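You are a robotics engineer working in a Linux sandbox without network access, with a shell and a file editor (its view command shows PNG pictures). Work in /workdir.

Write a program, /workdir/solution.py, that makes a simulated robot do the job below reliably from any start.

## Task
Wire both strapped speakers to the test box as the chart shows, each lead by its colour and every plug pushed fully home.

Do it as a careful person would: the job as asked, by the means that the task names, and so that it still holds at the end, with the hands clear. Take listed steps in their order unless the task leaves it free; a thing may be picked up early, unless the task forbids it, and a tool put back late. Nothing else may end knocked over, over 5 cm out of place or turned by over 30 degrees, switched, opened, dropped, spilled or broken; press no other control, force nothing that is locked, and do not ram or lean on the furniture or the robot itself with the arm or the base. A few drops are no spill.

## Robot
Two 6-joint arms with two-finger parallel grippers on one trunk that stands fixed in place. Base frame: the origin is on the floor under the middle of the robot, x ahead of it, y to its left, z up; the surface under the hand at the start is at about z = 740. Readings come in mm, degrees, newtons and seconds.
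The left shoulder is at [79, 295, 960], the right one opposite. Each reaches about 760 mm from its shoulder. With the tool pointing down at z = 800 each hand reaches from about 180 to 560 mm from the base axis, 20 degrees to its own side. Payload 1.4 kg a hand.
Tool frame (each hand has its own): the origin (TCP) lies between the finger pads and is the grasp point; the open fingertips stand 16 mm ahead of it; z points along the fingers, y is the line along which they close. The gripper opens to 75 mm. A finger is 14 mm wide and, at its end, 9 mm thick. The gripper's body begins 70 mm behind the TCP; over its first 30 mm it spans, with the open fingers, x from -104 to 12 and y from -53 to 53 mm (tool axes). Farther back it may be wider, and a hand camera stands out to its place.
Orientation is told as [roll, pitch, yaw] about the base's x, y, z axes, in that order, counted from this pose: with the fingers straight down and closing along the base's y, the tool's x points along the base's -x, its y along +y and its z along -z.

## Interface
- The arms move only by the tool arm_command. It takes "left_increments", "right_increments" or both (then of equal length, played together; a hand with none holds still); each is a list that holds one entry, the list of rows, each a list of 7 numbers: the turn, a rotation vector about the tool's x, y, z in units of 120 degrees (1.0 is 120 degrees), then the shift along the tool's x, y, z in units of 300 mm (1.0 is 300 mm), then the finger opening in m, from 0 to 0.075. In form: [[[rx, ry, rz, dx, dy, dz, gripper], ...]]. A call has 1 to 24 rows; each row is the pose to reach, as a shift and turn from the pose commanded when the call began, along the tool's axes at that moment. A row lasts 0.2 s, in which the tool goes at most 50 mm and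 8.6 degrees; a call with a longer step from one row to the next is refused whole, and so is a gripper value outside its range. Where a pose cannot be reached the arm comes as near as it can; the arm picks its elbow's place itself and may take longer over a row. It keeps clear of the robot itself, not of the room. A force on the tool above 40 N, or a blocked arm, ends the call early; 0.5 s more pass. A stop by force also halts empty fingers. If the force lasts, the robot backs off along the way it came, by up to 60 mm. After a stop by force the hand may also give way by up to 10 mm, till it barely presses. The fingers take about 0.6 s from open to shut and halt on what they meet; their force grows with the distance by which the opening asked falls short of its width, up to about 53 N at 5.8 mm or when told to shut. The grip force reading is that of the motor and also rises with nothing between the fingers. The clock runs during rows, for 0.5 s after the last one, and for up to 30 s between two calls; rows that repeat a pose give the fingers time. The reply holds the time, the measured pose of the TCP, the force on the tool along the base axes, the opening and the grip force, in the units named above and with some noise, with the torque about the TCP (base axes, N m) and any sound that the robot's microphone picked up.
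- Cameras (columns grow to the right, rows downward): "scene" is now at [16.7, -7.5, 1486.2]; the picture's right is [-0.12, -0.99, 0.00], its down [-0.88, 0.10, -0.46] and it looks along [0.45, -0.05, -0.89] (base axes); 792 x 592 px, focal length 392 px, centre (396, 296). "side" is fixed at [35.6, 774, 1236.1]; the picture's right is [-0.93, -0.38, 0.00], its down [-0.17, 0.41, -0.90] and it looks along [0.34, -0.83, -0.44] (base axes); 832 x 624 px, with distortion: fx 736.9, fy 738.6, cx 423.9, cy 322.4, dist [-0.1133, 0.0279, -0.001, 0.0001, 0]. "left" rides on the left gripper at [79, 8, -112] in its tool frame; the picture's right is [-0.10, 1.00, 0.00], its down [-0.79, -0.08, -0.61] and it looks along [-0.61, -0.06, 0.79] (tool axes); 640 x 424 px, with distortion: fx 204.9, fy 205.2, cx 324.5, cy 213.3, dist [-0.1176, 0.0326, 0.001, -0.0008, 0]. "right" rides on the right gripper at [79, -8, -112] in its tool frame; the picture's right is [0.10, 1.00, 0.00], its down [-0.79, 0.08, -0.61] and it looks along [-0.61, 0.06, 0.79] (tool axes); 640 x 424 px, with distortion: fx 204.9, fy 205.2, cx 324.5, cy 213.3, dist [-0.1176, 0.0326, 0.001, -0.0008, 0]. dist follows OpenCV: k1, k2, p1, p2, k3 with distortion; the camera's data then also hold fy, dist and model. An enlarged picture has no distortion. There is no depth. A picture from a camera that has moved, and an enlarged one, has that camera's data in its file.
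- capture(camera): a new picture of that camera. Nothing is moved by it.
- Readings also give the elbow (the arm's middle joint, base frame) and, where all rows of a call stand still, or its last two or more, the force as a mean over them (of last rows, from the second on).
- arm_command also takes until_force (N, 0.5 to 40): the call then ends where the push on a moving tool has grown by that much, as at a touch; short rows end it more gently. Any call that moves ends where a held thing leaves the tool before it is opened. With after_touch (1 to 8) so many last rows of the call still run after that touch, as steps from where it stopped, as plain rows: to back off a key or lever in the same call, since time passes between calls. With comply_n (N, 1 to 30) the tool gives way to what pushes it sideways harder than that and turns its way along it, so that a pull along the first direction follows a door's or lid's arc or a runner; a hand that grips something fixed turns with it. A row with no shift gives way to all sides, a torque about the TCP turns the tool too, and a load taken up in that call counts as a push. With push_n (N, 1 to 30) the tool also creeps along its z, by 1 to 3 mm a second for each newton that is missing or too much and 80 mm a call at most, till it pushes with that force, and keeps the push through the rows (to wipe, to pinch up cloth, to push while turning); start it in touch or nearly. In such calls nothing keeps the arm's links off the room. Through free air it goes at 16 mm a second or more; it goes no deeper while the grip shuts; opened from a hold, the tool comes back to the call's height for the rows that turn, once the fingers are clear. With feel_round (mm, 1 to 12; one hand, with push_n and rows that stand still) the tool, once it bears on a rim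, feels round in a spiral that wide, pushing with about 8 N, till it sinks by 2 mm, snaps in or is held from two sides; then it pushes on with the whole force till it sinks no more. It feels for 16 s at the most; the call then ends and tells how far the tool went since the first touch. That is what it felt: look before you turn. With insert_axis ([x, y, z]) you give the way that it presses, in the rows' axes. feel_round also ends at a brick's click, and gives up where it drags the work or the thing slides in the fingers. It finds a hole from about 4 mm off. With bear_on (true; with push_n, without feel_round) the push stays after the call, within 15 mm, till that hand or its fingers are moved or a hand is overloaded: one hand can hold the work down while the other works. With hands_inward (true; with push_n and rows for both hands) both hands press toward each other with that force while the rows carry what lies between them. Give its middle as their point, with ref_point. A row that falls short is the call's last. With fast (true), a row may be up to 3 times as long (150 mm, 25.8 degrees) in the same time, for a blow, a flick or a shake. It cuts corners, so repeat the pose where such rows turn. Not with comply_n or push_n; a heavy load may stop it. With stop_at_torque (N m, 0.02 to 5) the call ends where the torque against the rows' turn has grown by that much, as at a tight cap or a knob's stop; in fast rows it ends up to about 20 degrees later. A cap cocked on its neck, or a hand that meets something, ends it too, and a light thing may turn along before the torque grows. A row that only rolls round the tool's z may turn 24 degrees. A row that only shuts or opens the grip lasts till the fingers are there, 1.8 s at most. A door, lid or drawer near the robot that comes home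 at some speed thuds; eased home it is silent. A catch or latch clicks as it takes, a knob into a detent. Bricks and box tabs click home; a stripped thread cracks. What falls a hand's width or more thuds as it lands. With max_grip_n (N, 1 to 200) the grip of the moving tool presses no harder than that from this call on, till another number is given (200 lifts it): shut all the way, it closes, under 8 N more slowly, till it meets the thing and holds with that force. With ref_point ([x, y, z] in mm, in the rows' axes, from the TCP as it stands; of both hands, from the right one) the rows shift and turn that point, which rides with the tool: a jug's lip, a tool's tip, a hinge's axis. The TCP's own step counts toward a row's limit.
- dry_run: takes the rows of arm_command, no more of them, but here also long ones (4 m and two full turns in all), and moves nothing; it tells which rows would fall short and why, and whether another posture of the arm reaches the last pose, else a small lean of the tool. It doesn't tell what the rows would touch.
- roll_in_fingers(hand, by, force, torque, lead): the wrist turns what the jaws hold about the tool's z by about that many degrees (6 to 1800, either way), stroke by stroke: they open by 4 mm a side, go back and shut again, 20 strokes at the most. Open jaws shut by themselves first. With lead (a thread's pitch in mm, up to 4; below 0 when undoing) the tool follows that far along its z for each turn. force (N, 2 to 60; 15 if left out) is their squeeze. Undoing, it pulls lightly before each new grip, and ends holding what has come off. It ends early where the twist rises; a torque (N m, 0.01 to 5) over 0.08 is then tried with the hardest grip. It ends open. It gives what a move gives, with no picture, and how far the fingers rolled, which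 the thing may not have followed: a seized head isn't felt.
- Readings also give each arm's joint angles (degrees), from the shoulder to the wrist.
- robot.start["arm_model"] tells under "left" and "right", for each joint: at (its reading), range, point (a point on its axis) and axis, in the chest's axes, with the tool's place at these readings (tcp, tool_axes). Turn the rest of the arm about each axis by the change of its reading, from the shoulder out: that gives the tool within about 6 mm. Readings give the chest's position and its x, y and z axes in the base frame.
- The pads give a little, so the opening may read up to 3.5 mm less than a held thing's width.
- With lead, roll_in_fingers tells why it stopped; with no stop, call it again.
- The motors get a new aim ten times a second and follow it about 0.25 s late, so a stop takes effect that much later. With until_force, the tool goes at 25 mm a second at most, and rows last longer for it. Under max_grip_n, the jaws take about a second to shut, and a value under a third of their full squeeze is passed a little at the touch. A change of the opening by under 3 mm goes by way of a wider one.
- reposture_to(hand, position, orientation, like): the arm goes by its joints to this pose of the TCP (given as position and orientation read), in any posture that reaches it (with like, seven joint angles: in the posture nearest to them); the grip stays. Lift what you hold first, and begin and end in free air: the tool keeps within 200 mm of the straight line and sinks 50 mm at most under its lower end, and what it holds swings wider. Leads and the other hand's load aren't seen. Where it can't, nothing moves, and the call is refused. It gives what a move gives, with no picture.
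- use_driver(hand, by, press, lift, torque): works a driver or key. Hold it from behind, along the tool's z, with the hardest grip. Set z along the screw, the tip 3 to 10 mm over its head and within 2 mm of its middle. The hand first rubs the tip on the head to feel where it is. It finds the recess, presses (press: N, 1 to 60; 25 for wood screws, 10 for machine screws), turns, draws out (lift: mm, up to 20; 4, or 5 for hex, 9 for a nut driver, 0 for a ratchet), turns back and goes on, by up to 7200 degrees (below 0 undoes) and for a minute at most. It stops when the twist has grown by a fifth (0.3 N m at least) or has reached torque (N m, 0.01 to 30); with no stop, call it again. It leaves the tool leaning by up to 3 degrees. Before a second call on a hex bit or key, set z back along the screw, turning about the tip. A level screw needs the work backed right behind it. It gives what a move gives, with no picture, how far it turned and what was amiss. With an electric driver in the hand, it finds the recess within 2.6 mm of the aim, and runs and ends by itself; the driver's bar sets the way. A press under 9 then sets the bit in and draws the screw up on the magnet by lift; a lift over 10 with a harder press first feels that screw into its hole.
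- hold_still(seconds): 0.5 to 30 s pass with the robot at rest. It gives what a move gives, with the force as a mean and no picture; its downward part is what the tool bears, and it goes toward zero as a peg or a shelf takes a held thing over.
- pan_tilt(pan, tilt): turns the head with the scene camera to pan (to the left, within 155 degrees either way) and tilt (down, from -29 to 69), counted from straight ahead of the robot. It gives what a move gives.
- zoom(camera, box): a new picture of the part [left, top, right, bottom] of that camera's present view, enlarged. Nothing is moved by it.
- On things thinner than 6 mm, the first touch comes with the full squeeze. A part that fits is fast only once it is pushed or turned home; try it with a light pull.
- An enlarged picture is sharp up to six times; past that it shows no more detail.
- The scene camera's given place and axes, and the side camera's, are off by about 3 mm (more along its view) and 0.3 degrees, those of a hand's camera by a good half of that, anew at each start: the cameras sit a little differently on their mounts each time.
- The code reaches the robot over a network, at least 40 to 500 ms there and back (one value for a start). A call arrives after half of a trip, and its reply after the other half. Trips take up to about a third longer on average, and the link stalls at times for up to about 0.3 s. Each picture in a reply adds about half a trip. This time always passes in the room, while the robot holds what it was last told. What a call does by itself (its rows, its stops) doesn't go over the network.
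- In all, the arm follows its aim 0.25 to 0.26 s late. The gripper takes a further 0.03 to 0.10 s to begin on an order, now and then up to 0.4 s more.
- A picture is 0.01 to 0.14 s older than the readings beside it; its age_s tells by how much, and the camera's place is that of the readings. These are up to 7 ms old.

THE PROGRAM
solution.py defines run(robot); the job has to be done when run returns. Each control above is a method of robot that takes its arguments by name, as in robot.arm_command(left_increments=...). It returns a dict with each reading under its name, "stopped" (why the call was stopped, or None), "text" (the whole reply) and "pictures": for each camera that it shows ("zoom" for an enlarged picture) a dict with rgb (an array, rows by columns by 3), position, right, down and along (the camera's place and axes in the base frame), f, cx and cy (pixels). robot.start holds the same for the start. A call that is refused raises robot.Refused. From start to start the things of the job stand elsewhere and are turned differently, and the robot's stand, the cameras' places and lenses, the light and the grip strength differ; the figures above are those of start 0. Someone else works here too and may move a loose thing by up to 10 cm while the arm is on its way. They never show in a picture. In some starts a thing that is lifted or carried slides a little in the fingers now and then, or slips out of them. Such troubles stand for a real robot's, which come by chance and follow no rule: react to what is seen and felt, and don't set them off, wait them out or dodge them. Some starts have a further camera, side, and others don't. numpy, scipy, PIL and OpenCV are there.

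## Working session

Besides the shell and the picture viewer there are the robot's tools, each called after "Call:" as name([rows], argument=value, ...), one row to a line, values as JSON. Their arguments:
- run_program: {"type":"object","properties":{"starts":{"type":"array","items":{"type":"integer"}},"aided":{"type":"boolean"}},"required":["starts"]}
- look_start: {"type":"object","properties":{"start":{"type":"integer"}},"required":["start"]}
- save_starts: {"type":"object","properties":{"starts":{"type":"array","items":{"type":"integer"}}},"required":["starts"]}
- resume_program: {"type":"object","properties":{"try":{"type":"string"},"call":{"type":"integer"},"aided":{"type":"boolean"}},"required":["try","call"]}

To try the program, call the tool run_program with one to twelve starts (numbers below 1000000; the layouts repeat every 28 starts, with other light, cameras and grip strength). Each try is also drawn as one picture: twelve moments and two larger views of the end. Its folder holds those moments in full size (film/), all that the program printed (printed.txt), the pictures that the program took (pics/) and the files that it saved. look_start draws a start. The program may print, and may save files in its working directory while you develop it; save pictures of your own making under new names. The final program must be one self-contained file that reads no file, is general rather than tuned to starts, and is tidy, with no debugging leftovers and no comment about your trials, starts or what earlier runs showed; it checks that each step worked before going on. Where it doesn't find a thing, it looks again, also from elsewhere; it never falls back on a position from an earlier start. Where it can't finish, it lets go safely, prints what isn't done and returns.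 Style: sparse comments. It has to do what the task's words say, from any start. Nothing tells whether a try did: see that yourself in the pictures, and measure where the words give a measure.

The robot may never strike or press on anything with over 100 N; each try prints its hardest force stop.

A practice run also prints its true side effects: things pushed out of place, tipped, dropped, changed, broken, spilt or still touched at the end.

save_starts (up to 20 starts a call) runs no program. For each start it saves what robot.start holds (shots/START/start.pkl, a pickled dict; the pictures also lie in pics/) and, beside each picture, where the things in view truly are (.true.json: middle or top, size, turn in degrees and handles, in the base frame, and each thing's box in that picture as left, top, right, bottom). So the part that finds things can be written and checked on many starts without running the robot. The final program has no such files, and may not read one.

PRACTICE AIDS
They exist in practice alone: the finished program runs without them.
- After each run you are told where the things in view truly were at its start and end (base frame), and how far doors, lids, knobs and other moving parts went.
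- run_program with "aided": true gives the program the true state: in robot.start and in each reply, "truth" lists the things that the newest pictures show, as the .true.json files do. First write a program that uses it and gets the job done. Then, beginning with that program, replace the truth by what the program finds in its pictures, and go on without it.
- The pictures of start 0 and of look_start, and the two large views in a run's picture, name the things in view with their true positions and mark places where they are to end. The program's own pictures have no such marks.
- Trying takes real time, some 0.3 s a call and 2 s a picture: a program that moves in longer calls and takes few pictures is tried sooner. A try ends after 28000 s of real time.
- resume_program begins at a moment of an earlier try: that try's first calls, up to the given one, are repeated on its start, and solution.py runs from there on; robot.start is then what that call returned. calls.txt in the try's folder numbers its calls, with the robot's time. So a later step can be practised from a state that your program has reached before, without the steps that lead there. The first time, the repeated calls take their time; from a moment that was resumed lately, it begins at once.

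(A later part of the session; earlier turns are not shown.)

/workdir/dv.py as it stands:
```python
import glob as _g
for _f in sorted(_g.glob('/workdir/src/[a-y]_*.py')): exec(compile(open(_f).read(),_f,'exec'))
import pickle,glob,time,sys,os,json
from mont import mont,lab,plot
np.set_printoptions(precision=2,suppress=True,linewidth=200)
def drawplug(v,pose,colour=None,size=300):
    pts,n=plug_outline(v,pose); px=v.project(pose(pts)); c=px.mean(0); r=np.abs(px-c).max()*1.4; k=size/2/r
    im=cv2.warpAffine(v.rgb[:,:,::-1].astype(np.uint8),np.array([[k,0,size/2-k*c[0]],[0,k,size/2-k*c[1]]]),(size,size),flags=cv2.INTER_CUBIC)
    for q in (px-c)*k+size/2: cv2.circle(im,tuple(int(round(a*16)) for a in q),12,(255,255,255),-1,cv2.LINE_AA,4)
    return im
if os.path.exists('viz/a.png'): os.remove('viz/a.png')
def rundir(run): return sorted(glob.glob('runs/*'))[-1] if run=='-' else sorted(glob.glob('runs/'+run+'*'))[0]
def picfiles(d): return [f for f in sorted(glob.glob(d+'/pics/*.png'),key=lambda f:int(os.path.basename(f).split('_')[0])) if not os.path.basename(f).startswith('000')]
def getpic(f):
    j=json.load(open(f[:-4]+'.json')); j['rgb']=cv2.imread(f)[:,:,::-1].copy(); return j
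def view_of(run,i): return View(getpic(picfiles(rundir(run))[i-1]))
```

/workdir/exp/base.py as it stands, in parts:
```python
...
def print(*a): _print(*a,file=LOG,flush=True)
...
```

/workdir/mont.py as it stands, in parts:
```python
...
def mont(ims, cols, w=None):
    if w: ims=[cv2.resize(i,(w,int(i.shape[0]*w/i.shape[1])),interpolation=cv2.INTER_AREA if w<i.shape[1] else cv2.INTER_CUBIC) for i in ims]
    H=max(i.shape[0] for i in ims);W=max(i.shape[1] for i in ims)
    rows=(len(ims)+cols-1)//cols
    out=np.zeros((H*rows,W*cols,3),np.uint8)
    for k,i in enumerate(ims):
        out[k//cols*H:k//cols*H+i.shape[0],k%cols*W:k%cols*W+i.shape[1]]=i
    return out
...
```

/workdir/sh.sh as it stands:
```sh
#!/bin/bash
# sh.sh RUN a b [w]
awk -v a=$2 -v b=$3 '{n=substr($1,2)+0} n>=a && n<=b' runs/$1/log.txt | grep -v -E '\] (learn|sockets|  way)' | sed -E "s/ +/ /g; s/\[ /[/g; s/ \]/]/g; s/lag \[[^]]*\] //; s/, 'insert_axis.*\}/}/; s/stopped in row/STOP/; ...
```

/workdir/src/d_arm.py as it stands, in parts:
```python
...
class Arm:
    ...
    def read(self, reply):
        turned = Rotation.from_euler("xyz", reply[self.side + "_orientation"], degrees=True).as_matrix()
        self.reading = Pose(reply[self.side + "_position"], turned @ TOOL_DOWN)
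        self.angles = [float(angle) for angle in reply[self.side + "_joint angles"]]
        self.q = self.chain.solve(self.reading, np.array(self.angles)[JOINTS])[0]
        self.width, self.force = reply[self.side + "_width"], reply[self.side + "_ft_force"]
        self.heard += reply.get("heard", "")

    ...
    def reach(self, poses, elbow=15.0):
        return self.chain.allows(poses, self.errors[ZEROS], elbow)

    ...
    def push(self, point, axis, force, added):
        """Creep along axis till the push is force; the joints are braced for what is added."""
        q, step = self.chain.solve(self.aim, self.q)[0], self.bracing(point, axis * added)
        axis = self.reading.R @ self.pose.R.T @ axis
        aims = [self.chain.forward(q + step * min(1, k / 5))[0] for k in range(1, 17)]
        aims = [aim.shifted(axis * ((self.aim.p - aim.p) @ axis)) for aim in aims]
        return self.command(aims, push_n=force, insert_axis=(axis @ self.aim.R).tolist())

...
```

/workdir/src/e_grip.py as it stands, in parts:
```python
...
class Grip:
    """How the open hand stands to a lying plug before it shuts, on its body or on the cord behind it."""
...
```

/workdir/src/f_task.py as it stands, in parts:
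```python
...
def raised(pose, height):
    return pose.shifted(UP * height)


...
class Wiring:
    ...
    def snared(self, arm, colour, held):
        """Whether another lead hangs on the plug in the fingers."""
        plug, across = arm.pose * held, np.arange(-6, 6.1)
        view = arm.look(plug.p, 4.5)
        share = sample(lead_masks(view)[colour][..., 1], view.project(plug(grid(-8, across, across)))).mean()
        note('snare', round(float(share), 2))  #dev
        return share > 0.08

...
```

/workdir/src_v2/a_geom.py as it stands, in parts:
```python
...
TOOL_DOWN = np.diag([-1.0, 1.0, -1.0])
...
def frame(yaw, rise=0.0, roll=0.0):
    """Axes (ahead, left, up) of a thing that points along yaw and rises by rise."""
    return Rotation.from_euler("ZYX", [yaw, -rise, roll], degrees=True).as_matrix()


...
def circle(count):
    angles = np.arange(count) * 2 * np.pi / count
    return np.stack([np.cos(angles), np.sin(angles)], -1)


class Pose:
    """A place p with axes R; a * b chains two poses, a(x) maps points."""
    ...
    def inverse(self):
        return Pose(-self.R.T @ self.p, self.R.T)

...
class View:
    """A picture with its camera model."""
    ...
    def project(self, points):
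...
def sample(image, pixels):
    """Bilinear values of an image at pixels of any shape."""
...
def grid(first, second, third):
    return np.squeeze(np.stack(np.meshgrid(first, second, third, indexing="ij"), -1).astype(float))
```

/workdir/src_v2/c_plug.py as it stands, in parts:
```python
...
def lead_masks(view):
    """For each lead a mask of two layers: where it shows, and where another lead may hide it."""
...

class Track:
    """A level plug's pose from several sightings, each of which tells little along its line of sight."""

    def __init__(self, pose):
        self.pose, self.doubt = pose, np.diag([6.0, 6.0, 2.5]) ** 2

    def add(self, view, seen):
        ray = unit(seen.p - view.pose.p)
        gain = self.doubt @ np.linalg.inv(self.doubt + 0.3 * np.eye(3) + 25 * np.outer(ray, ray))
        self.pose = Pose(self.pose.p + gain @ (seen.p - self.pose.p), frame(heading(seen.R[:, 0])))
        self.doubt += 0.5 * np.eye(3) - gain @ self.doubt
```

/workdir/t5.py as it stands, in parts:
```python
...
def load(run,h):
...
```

View /workdir/viz/a.png

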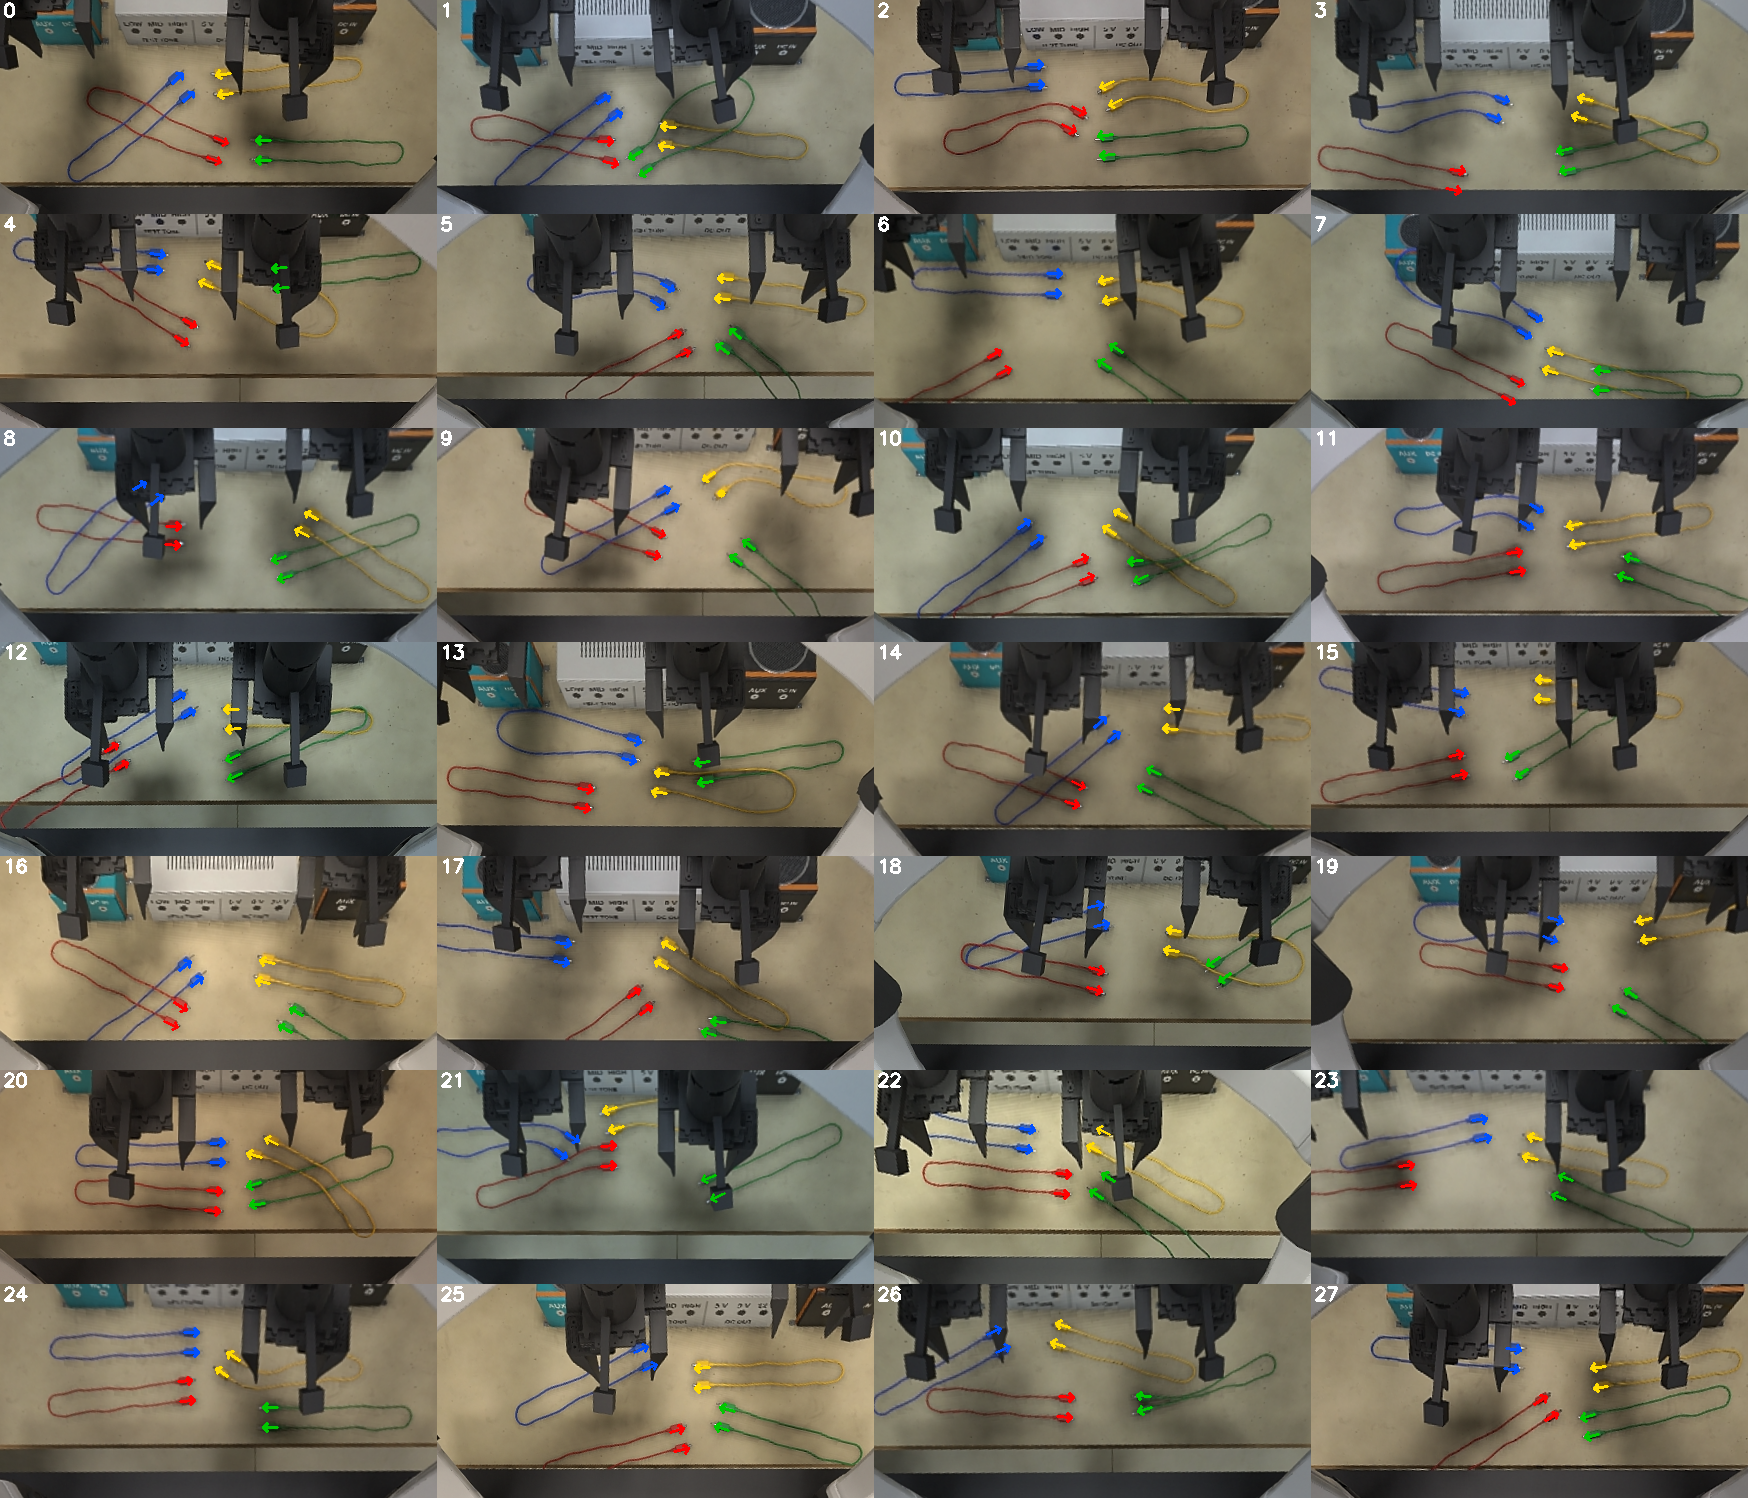

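```bash
cd /workdir && cat > t22.py <<'EOF'
exec(open('dv.py').read())
def note(*a): pass
class Fake:
    def __init__(s,n): s.start=pickle.load(open(f'shots/{n}/start.pkl','rb'))
    def dry_run(s,**k): return {'text':''}
J=Wiring(Fake(2)); A=J.arms[1]
print(A.chain.limits, A.chain.points.round(), A.chain.home)
yaws=np.arange(-180,180,5)
for tilt in (46,23):
  print('tilt',tilt)
  for x in (460,420,380,340,300,260,220):
    row=[]
    for y in (160,80,0,-80,-160,-240,-320):
        ok=A.reach([Pose([x,y,747],frame(w))*Grip(tilt=tilt).pose for w in yaws])&A.reach([raised(Pose([x,y,747],frame(w))*Grip(tilt=tilt).pose,100) for w in yaws])
        ys=yaws[ok]; ys=np.where(ys<-150,ys+360,ys)
        row.append('%4d..%-4d'%(ys.min(),ys.max()) if ok.any() else '    -     ')
    print(x,' '.join(row))
EOF
python t22.py; ./sh.sh 020_start57 326 334 220; ./sh.sh 020_start57 421 427 220;  ./sh.sh 020_start57 627 631 220
```

```text
[[-148.  -88.    2.  -88.    2. -118.]
 [ 173.  118.  175.   88.  178.  118.]] [[  60. -300.  919.]
 [  77. -290.  960.]
 [ 134. -257. 1216.]
 [ 351. -130. 1238.]
 [ 385. -110. 1164.]
 [ 351. -130. 1129.]] [30.37 14.47 84.17 81.49 90.65 30.11]
tilt 46
460   -5..100   -25..115   -45..120   -60..120   -75..110   -85..100   -95..90  
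420  -10..115   -30..125   -50..130   -60..125   -70..110   -80..100   -90..85  
380  -15..125   -35..135   -50..135   -55..125   -65..110   -75..100   -90..85  
340  -15..135   -35..140   -45..140   -50..125   -60..115   -75..95    -90..80  
300  -15..140   -35..150   -40..140   -45..130   -55..115   -65..95    -85..75  
260  -15..150   -30..155   -35..145   -40..135   -45..115   -60..95    -80..70  
220  -15..155   -25..160   -25..150   -30..140   -35..120   -50..90    -75..60  
tilt 23
460     -       -10..100   -55..125   -80..135   -85..125   -95..115  -110..105 
420   45..55    -30..125   -65..145   -75..140   -85..125   -95..115  -110..100 
380   10..100   -40..140   -65..150   -70..140   -80..130   -95..115  -110..100 
340   -5..125   -50..160   -60..155   -65..145   -80..130   -90..115  -110..100 
300  -15..140   -50..165   -55..155   -60..145   -75..135   -90..115  -105..100 
260  -25..155   -45..170   -50..160   -55..150   -70..140   -85..120  -105..95  
220  -25..170   -40..175   -45..165   -50..160   -60..145   -80..120  -105..90  
[326 p79] PLAN yellow [281.1 -51. 747.] ypr[48.2 -0. -0.] right Grip(tilt=23, roll=0, swing=0, opening=13, aside=0, ahead=-34, rise=0.0) None [302.5 -100. 747.] ypr[75. -0. 0.]
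[328 p79] mv r [255.6 -82.2 859.] ypr[60. 22.7 0.1] F [-5.3, -6.4, -1.1] w 12.6 
[329 p80] cord [-0. 3.5 0.] ypr[-5. -0. 0.] 0.89
[330 p80] mv r [254.4 -80.2 797.8] ypr[55.3 23.1 -0.2] F [-0.2, 0.5, 5.0] w 12.6 
[331 p80] mv r [252.7 -80.8 796.9] ypr[55. 22.6 0.1] F [-2.6, -2.4, 0.9] w 12.6 
[332 p80] mv r [253.7 -79.2 798.5] ypr[55.2 22.8 0.1] F [-0.9, -1.6, -2.0] w 12.6 
[333 p81] cord [0. 0. 0.] ypr[0. -0. 0.] 0.99
[334 p81] mv r [255.7 -75.7 797.9] ypr[55.4 23.7 -0.2] F [0.6, -1.6, 2.4] w 12.6 right hand out of reach, approached as far as the arm can: row 1 (row 1: the arm would meet the robot's body; short by 26.0 mm and 1.0 degr
[334 p81] TROUBLE the right arm was stopped: out of reach
[421 p91] PLAN red [199. -1. 747.] ypr[-160. -0. 0.] left Grip(tilt=46, roll=-9, swing=0, opening=25, aside=0, ahead=-2, rise=0) None [257.5 -200. 747.] ypr[-90. -0. 0.]
[423 p91] mv l [219.2 93.8 888.5] ypr[-121. 34.1 -17.4] F [-3.7, 3.8, -1.0] w 25.1 
[424 p91] mv l [209. 3. 860.5] ypr[-150.9 45. -12.9] F [-6.7, 7.0, 0.0] w 25.1 
[425 p92] plug [10.4 -1.9 2.] ypr[-6.9 0.2 5.5] 0.31 0.49
[426 p92] mv l [197.9 0.8 793.8] ypr[-153.7 45. -15.6] F [-2.8, 3.3, 2.5] w 25.1 
[427 p93] plug [-0.3 -0.1 4.9] ypr[-5.6 -0.8 -0.6] 0.28 0.6
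[427 p93] TROUBLE the left arm's joints don't go that far
[627 p134] PLAN green [235. -102. 747.] ypr[-80. -0. 0.] left Grip(tilt=46, roll=0, swing=0, opening=34, aside=0, ahead=7, rise=0) None [287.5 -80. 747.] ypr[-60. -0. 0.]
[629 p134] mv l [234. -100.8 858.3] ypr[-79.7 46.1 -0.2] F [-0.4, 0.7, 3.0] w 34.4 
[630 p135] plug [5.4 1.9 -5.3] ypr[24.6 -2.5 -4.1] 0.33 0.64
[631 p135] mv l [234.8 -101. 815.] ypr[-65.5 46. -0.1] F [0.7, 0.0, 3.3] w 34.4 left hand out of reach, approached as far as the arm can: row 4 (row 4: the arm would meet the robot's body; short by 14.0 mm and 5.0 degree
[631 p135] TROUBLE the left arm was stopped: out of reach
```

```bash
cd /workdir && grep -h "GAP" runs/020_start60/log.txt | cut -c1-70; ./sh.sh 020_start57 128 142 170 | grep -v "learn\|sockets\|tip"; ./sh.sh 020_start2 114 126 170 | grep -v "learn\|sockets\|tip"; grep -h "heard" runs/020_start57/log.txt | grep -v snap | cut -c1-200; ls runs/020_start57
```

```text
[648 p147] GAP 0 [-0.1 -0.3 -0. ] ypr[ 1.  -0.3  1.2] 1.0
[649 p148] GAP 1 [-0.4 -0.4 -0.1] ypr[ 1.8 -1.8  2.9] 0.99
[650 p149] GAP 2 [-0.2 -0.1 -0. ] ypr[ 0.1 -1.3  3.7] 0.98
[651 p150] GAP 4 [-0.9 -0.5 -0. ] ypr[ 1.9 -1.2  3.3] 0.82
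[652 p151] GAP 5 [-0.1  0.6  0. ] ypr[-1.2 -1.4 -1.9] 0.98
[653 p152] GAP 7 [-0.2  0.5 -0.1] ypr[-2.1 -1.1 -0.1] 1.0
[654 p153] GAP 8 [-0.1  0.1 -0. ] ypr[-0.2 -1.  -3.1] 0.99
[655 p154] GAP 9 [-0.2  0.2 -0.1] ypr[-0.9 -1.8 -3. ] 0.94
[128 p36] mv r [405. -74.9 800.4] ypr[-0.2 46.3 0.] F [-0.1, 2.1, 0.1] w 12.8 
[129 p36] mv r [404.3 -75.9 799.5] ypr[-0.4 46.1 -0.2] F [-0.3, -1.4, 0.2] w 12.8 
[130 p36] mv r [406. -77. 799.3] ypr[-0.4 46.1 -0.2] F [-4.1, -2.3, 1.1] w 12.8 
[131 p36] mv r [410.4 -76.3 800.9] ypr[-0.3 46.2 0.2] F [-3.8, -2.6, 1.9] w 12.8 
[132 p36] mv r [409.9 -76.5 798.1] ypr[-0. 46. -0.4] F [-2.6, -2.8, 1.4] w 12.8 
[133 p36] mv r [412.6 -76. 800.] ypr[-0.8 46.5 0.2] F [-2.2, 0.4, -1.4] w 12.8 
[133 p36] push 2.5 [5.36 -0.34 0.19] 
[134 p36] mv r [414.4 -76.2 800.6] ypr[-1.1 46.7 0.2] F [-3.3, 1.0, -0.5] w 12.8 
[134 p36] push 5 [7.17 -0.73 0.92] 
[135 p36] mv r [414.9 -76.9 800.8] ypr[-0.4 46.7 -0.2] F [-8.4, -2.6, -1.4] w 12.8 
[135 p36] push 7.5 [7.68 -1.19 1.14] 
[136 p36] mv r [418.4 -77.4 800.9] ypr[0.5 45.7 -1.1] F [-14.3, -3.5, 3.3] w 12.8 {'push_n': 8} 
[136 p36] push 8 [11. -1.66 0.53] 
[137 p36] mv r [423.4 -77.8 801.2] ypr[0.5 46. -1.2] F [-18.5, -5.1, 3.3] w 12.8 {'push_n': 11} heard: snap
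[137 p36] push 11 [15.98 -2.06 1.04] snap
[138 p36] mv r [420. -75.6 800.3] ypr[1. 45.6 -1.2] F [1.4, 2.2, -2.4] w 12.8 relax 
[139 p36] mv r [419.9 -75.6 800.1] ypr[1.1 45.6 -1.3] F [0.7, 2.8, -0.6] w 25.7 
[140 p36] mv r [379.9 -76.2 867.5] ypr[1.2 45.1 -1.6] F [1.3, 0.1, -4.1] w 25.7 
[142 p36] mv r [270.1 -450.1 998.2] ypr[-0.2 11.7 0.1] F [-4.4, 3.7, -5.0] w 25.7 
[114 p31] mv r [445.8 -123.4 798.4] ypr[-0.1 44.9 -0.3] F [-0.4, -0.5, -2.6] w 12.5 
[115 p31] mv r [448.7 -122.6 799.2] ypr[-0.1 44.8 -0.3] F [-4.1, -1.8, 1.2] w 12.5 
[116 p31] mv r [450.1 -124.3 798.1] ypr[0.4 44.8 -0.6] F [-7.3, -3.4, 2.9] w 12.5 
[117 p31] mv r [453.4 -122.1 798.1] ypr[-0. 44.9 -0.4] F [-5.1, -2.2, 3.0] w 12.5 
[118 p31] mv r [454.4 -122.2 798.7] ypr[-0.3 45. -0.2] F [-6.5, -1.6, 0.1] w 12.5 
[118 p31] push 2.5 [4.85 0.25 0.05] 
[119 p31] mv r [455.6 -122. 799.] ypr[-0.6 45.2 0.1] F [-9.0, -1.5, -1.3] w 12.5 
[119 p31] push 5 [6.08 0.42 0.41] 
[120 p31] mv r [457.1 -122.2 799.] ypr[-0.6 45.3 0.3] F [-10.1, -1.4, -0.3] w 12.5 
[120 p31] push 7.5 [7.6 0.34 0.54] 
[121 p31] mv r [463.2 -122.1 799.8] ypr[0.4 44.5 -0.9] F [-13.4, -2.5, 1.7] w 12.4 {'push_n': 8} heard: snap
[121 p31] push 8 [13.52 0.42 0.82] snap
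[122 p31] mv r [460.6 -120.9 799.4] ypr[0.8 44.2 -1.] F [1.0, 1.5, -2.5] w 12.4 relax 
[123 p31] mv r [460.4 -120.9 799.1] ypr[0.9 44.2 -1.] F [1.9, 0.8, 0.2] w 25.4 
[124 p31] mv r [422.6 -119.6 868.2] ypr[0.6 44.4 -0.5] F [6.0, 1.5, -1.0] w 25.4 
[126 p31] mv r [266. -448.4 997.1] ypr[-0. 11.4 0.1] F [-5.5, 5.6, -6.5] w 25.4 
calls.txt
film
film.png
log.txt
pics
printed.txt
rec.pkl
solution.py
```

```bash
cd /workdir
python - <<'EOF'
p='src/c_plug.py'; s=open(p).read()
s=s.replace('''class Track:''','''def snared(view, colour, plug):
    """Whether another lead crosses a held plug where the fingers are."""
    across = np.arange(-6, 6.1)
    return sample(lead_masks(view)[colour][..., 1], view.project(plug(grid(-8, across, across)))).mean() > 0.08


def draped(view, plug):
    """Whether a cord hangs over a held plug's pin: it then shows, near and thick, on both sides."""
    angles = np.radians(np.linspace(20, 110, 60))
    arcs = np.array([plug(np.c_[np.full(60, 16), side * radius * np.sin(angles), -radius * np.cos(angles)])
                     for side in (1, -1) for radius in (24, 30)])
    return any(sample(mask[..., 0], view.project(arcs)).mean(1).min() > 0.06 for mask in lead_masks(view).values())


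class Track:''')
open(p,'w').write(s)
EOF
cat > t20.py <<'EOF'
exec(open('dv.py').read())
import re
def note(*a): pass
res=[]
for d in sorted(glob.glob('runs/019_*')+glob.glob('runs/020_*')):
    st=pickle.load(open(d+'/rec.pkl','rb'))[0]
    mounts={}
    for side in ('left','right'):
        R=Rotation.from_euler('xyz',st[side+'_orientation'],degrees=True).as_matrix()@TOOL_DOWN
        pic=dict(st['pictures'][side]); pic['rgb']=np.zeros((4,4,3))
        mounts[side]=Pose(st[side+'_position'],R).inverse()*View(pic).pose
    files=picfiles(d); first=False
    for l in open(d+'/log.txt'):
        m=re.search(r'\] PLAN (\w+) .* (left|right) Grip\(tilt=(\d+), roll=(-?\d+), swing=(-?\d+)',l)
        if m: colour,side=m.groups()[:2]; first=m.group(3)=='46' and m.group(5)!='180'
        m=re.match(r'\[\d+ p(\d+)\] (held|snare)',l)
        if m and first:
            first=False
            v=View(getpic(files[int(m.group(1))-1]))
            plug=v.pose*mounts[side].inverse()*Grip().held
            angles = np.radians(np.linspace(20, 110, 60))
            arcs = np.array([plug(np.c_[np.full(60, 16), side * radius * np.sin(angles), -radius * np.cos(angles)]) for side in (1, -1) for radius in (24, 30)])
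            sh=max(sample(mask[..., 0], v.project(arcs)).mean(1).min() for mask in lead_masks(v).values())
            res.append((round(float(sh),3),d[5:],m.group(1),colour))
print(len(res),sorted(res)[::-1][:12])
EOF
python t20.py
```

```text
112 [(0.132, '020_start2', '138', 'green'), (0.123, '019_start47', '157', 'blue'), (0.07, '020_start57', '31', 'yellow'), (0.067, '020_start60', '57', 'green'), (0.067, '020_start2', '59', 'blue'), (0.057, '020_start60', '116', 'red'), (0.05, '020_start2', '84', 'red'), (0.05, '020_start2', '131', 'green'), (0.033, '020_start2', '112', 'red'), (0.017, '020_start57', '171', 'green'), (0.0, '020_start60', '99', 'green'), (0.0, '020_start60', '87', 'red')]
```

```bash
cd /workdir && cat >> t20.py <<'EOF'
ims=[]
for sh,d,p,c in sorted(res)[::-1][:10]:
    v=View(getpic(picfiles('runs/'+d)[int(p)-1])); im=v.rgb[:,:,::-1].astype(np.uint8).copy()
    for q in ARCS[(d,p)].reshape(-1,2): cv2.circle(im,tuple(int(a) for a in q),1,(255,255,255),-1)
    ims.append(lab(im,f'{d} {p} {sh}'))
cv2.imwrite('viz/a.png',mont(ims,5,340))
EOF
sed -i 's/^res=\[\]/res=[]; ARCS={}/; s/^            res.append/            ARCS[(d[5:],m.group(1))]=v.project(arcs); res.append/' t20.py; python t20.py >/dev/null
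```

```text
(no output)
```

View /workdir/viz/a.png

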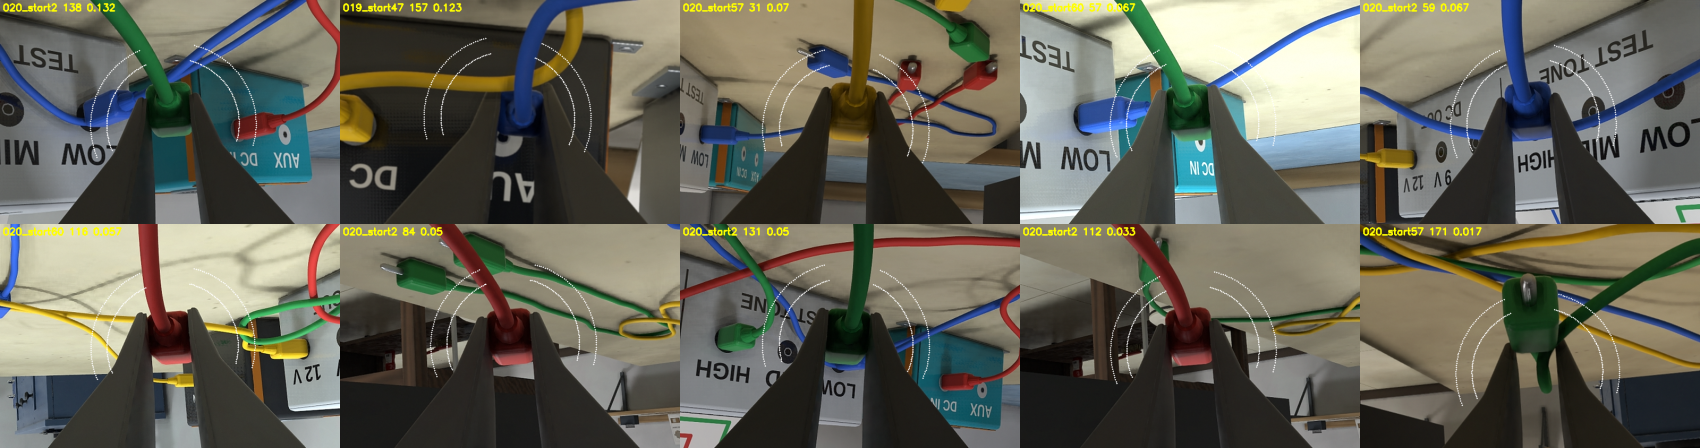

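```bash
cd /workdir && sed -i 's/for radius in (24, 30)/for radius in (27, 33)/' t20.py src/c_plug.py && sed -i 's/(held|snare)/(disc)/' t20.py && python t20.py
```

```text
100 [(0.133, '020_start60', '102', 'green'), (0.121, '019_start32', '43', 'blue'), (0.103, '020_start60', '119', 'red'), (0.1, '019_start54', '133', 'green'), (0.087, '020_start60', '90', 'red'), (0.062, '020_start2', '62', 'blue'), (0.017, '020_start60', '60', 'green'), (0.017, '019_start47', '93', 'green'), (0.0, '020_start60', '71', 'yellow'), (0.0, '020_start60', '39', 'blue'), (0.0, '020_start60', '21', 'yellow'), (0.0, '020_start60', '142', 'blue')]
```

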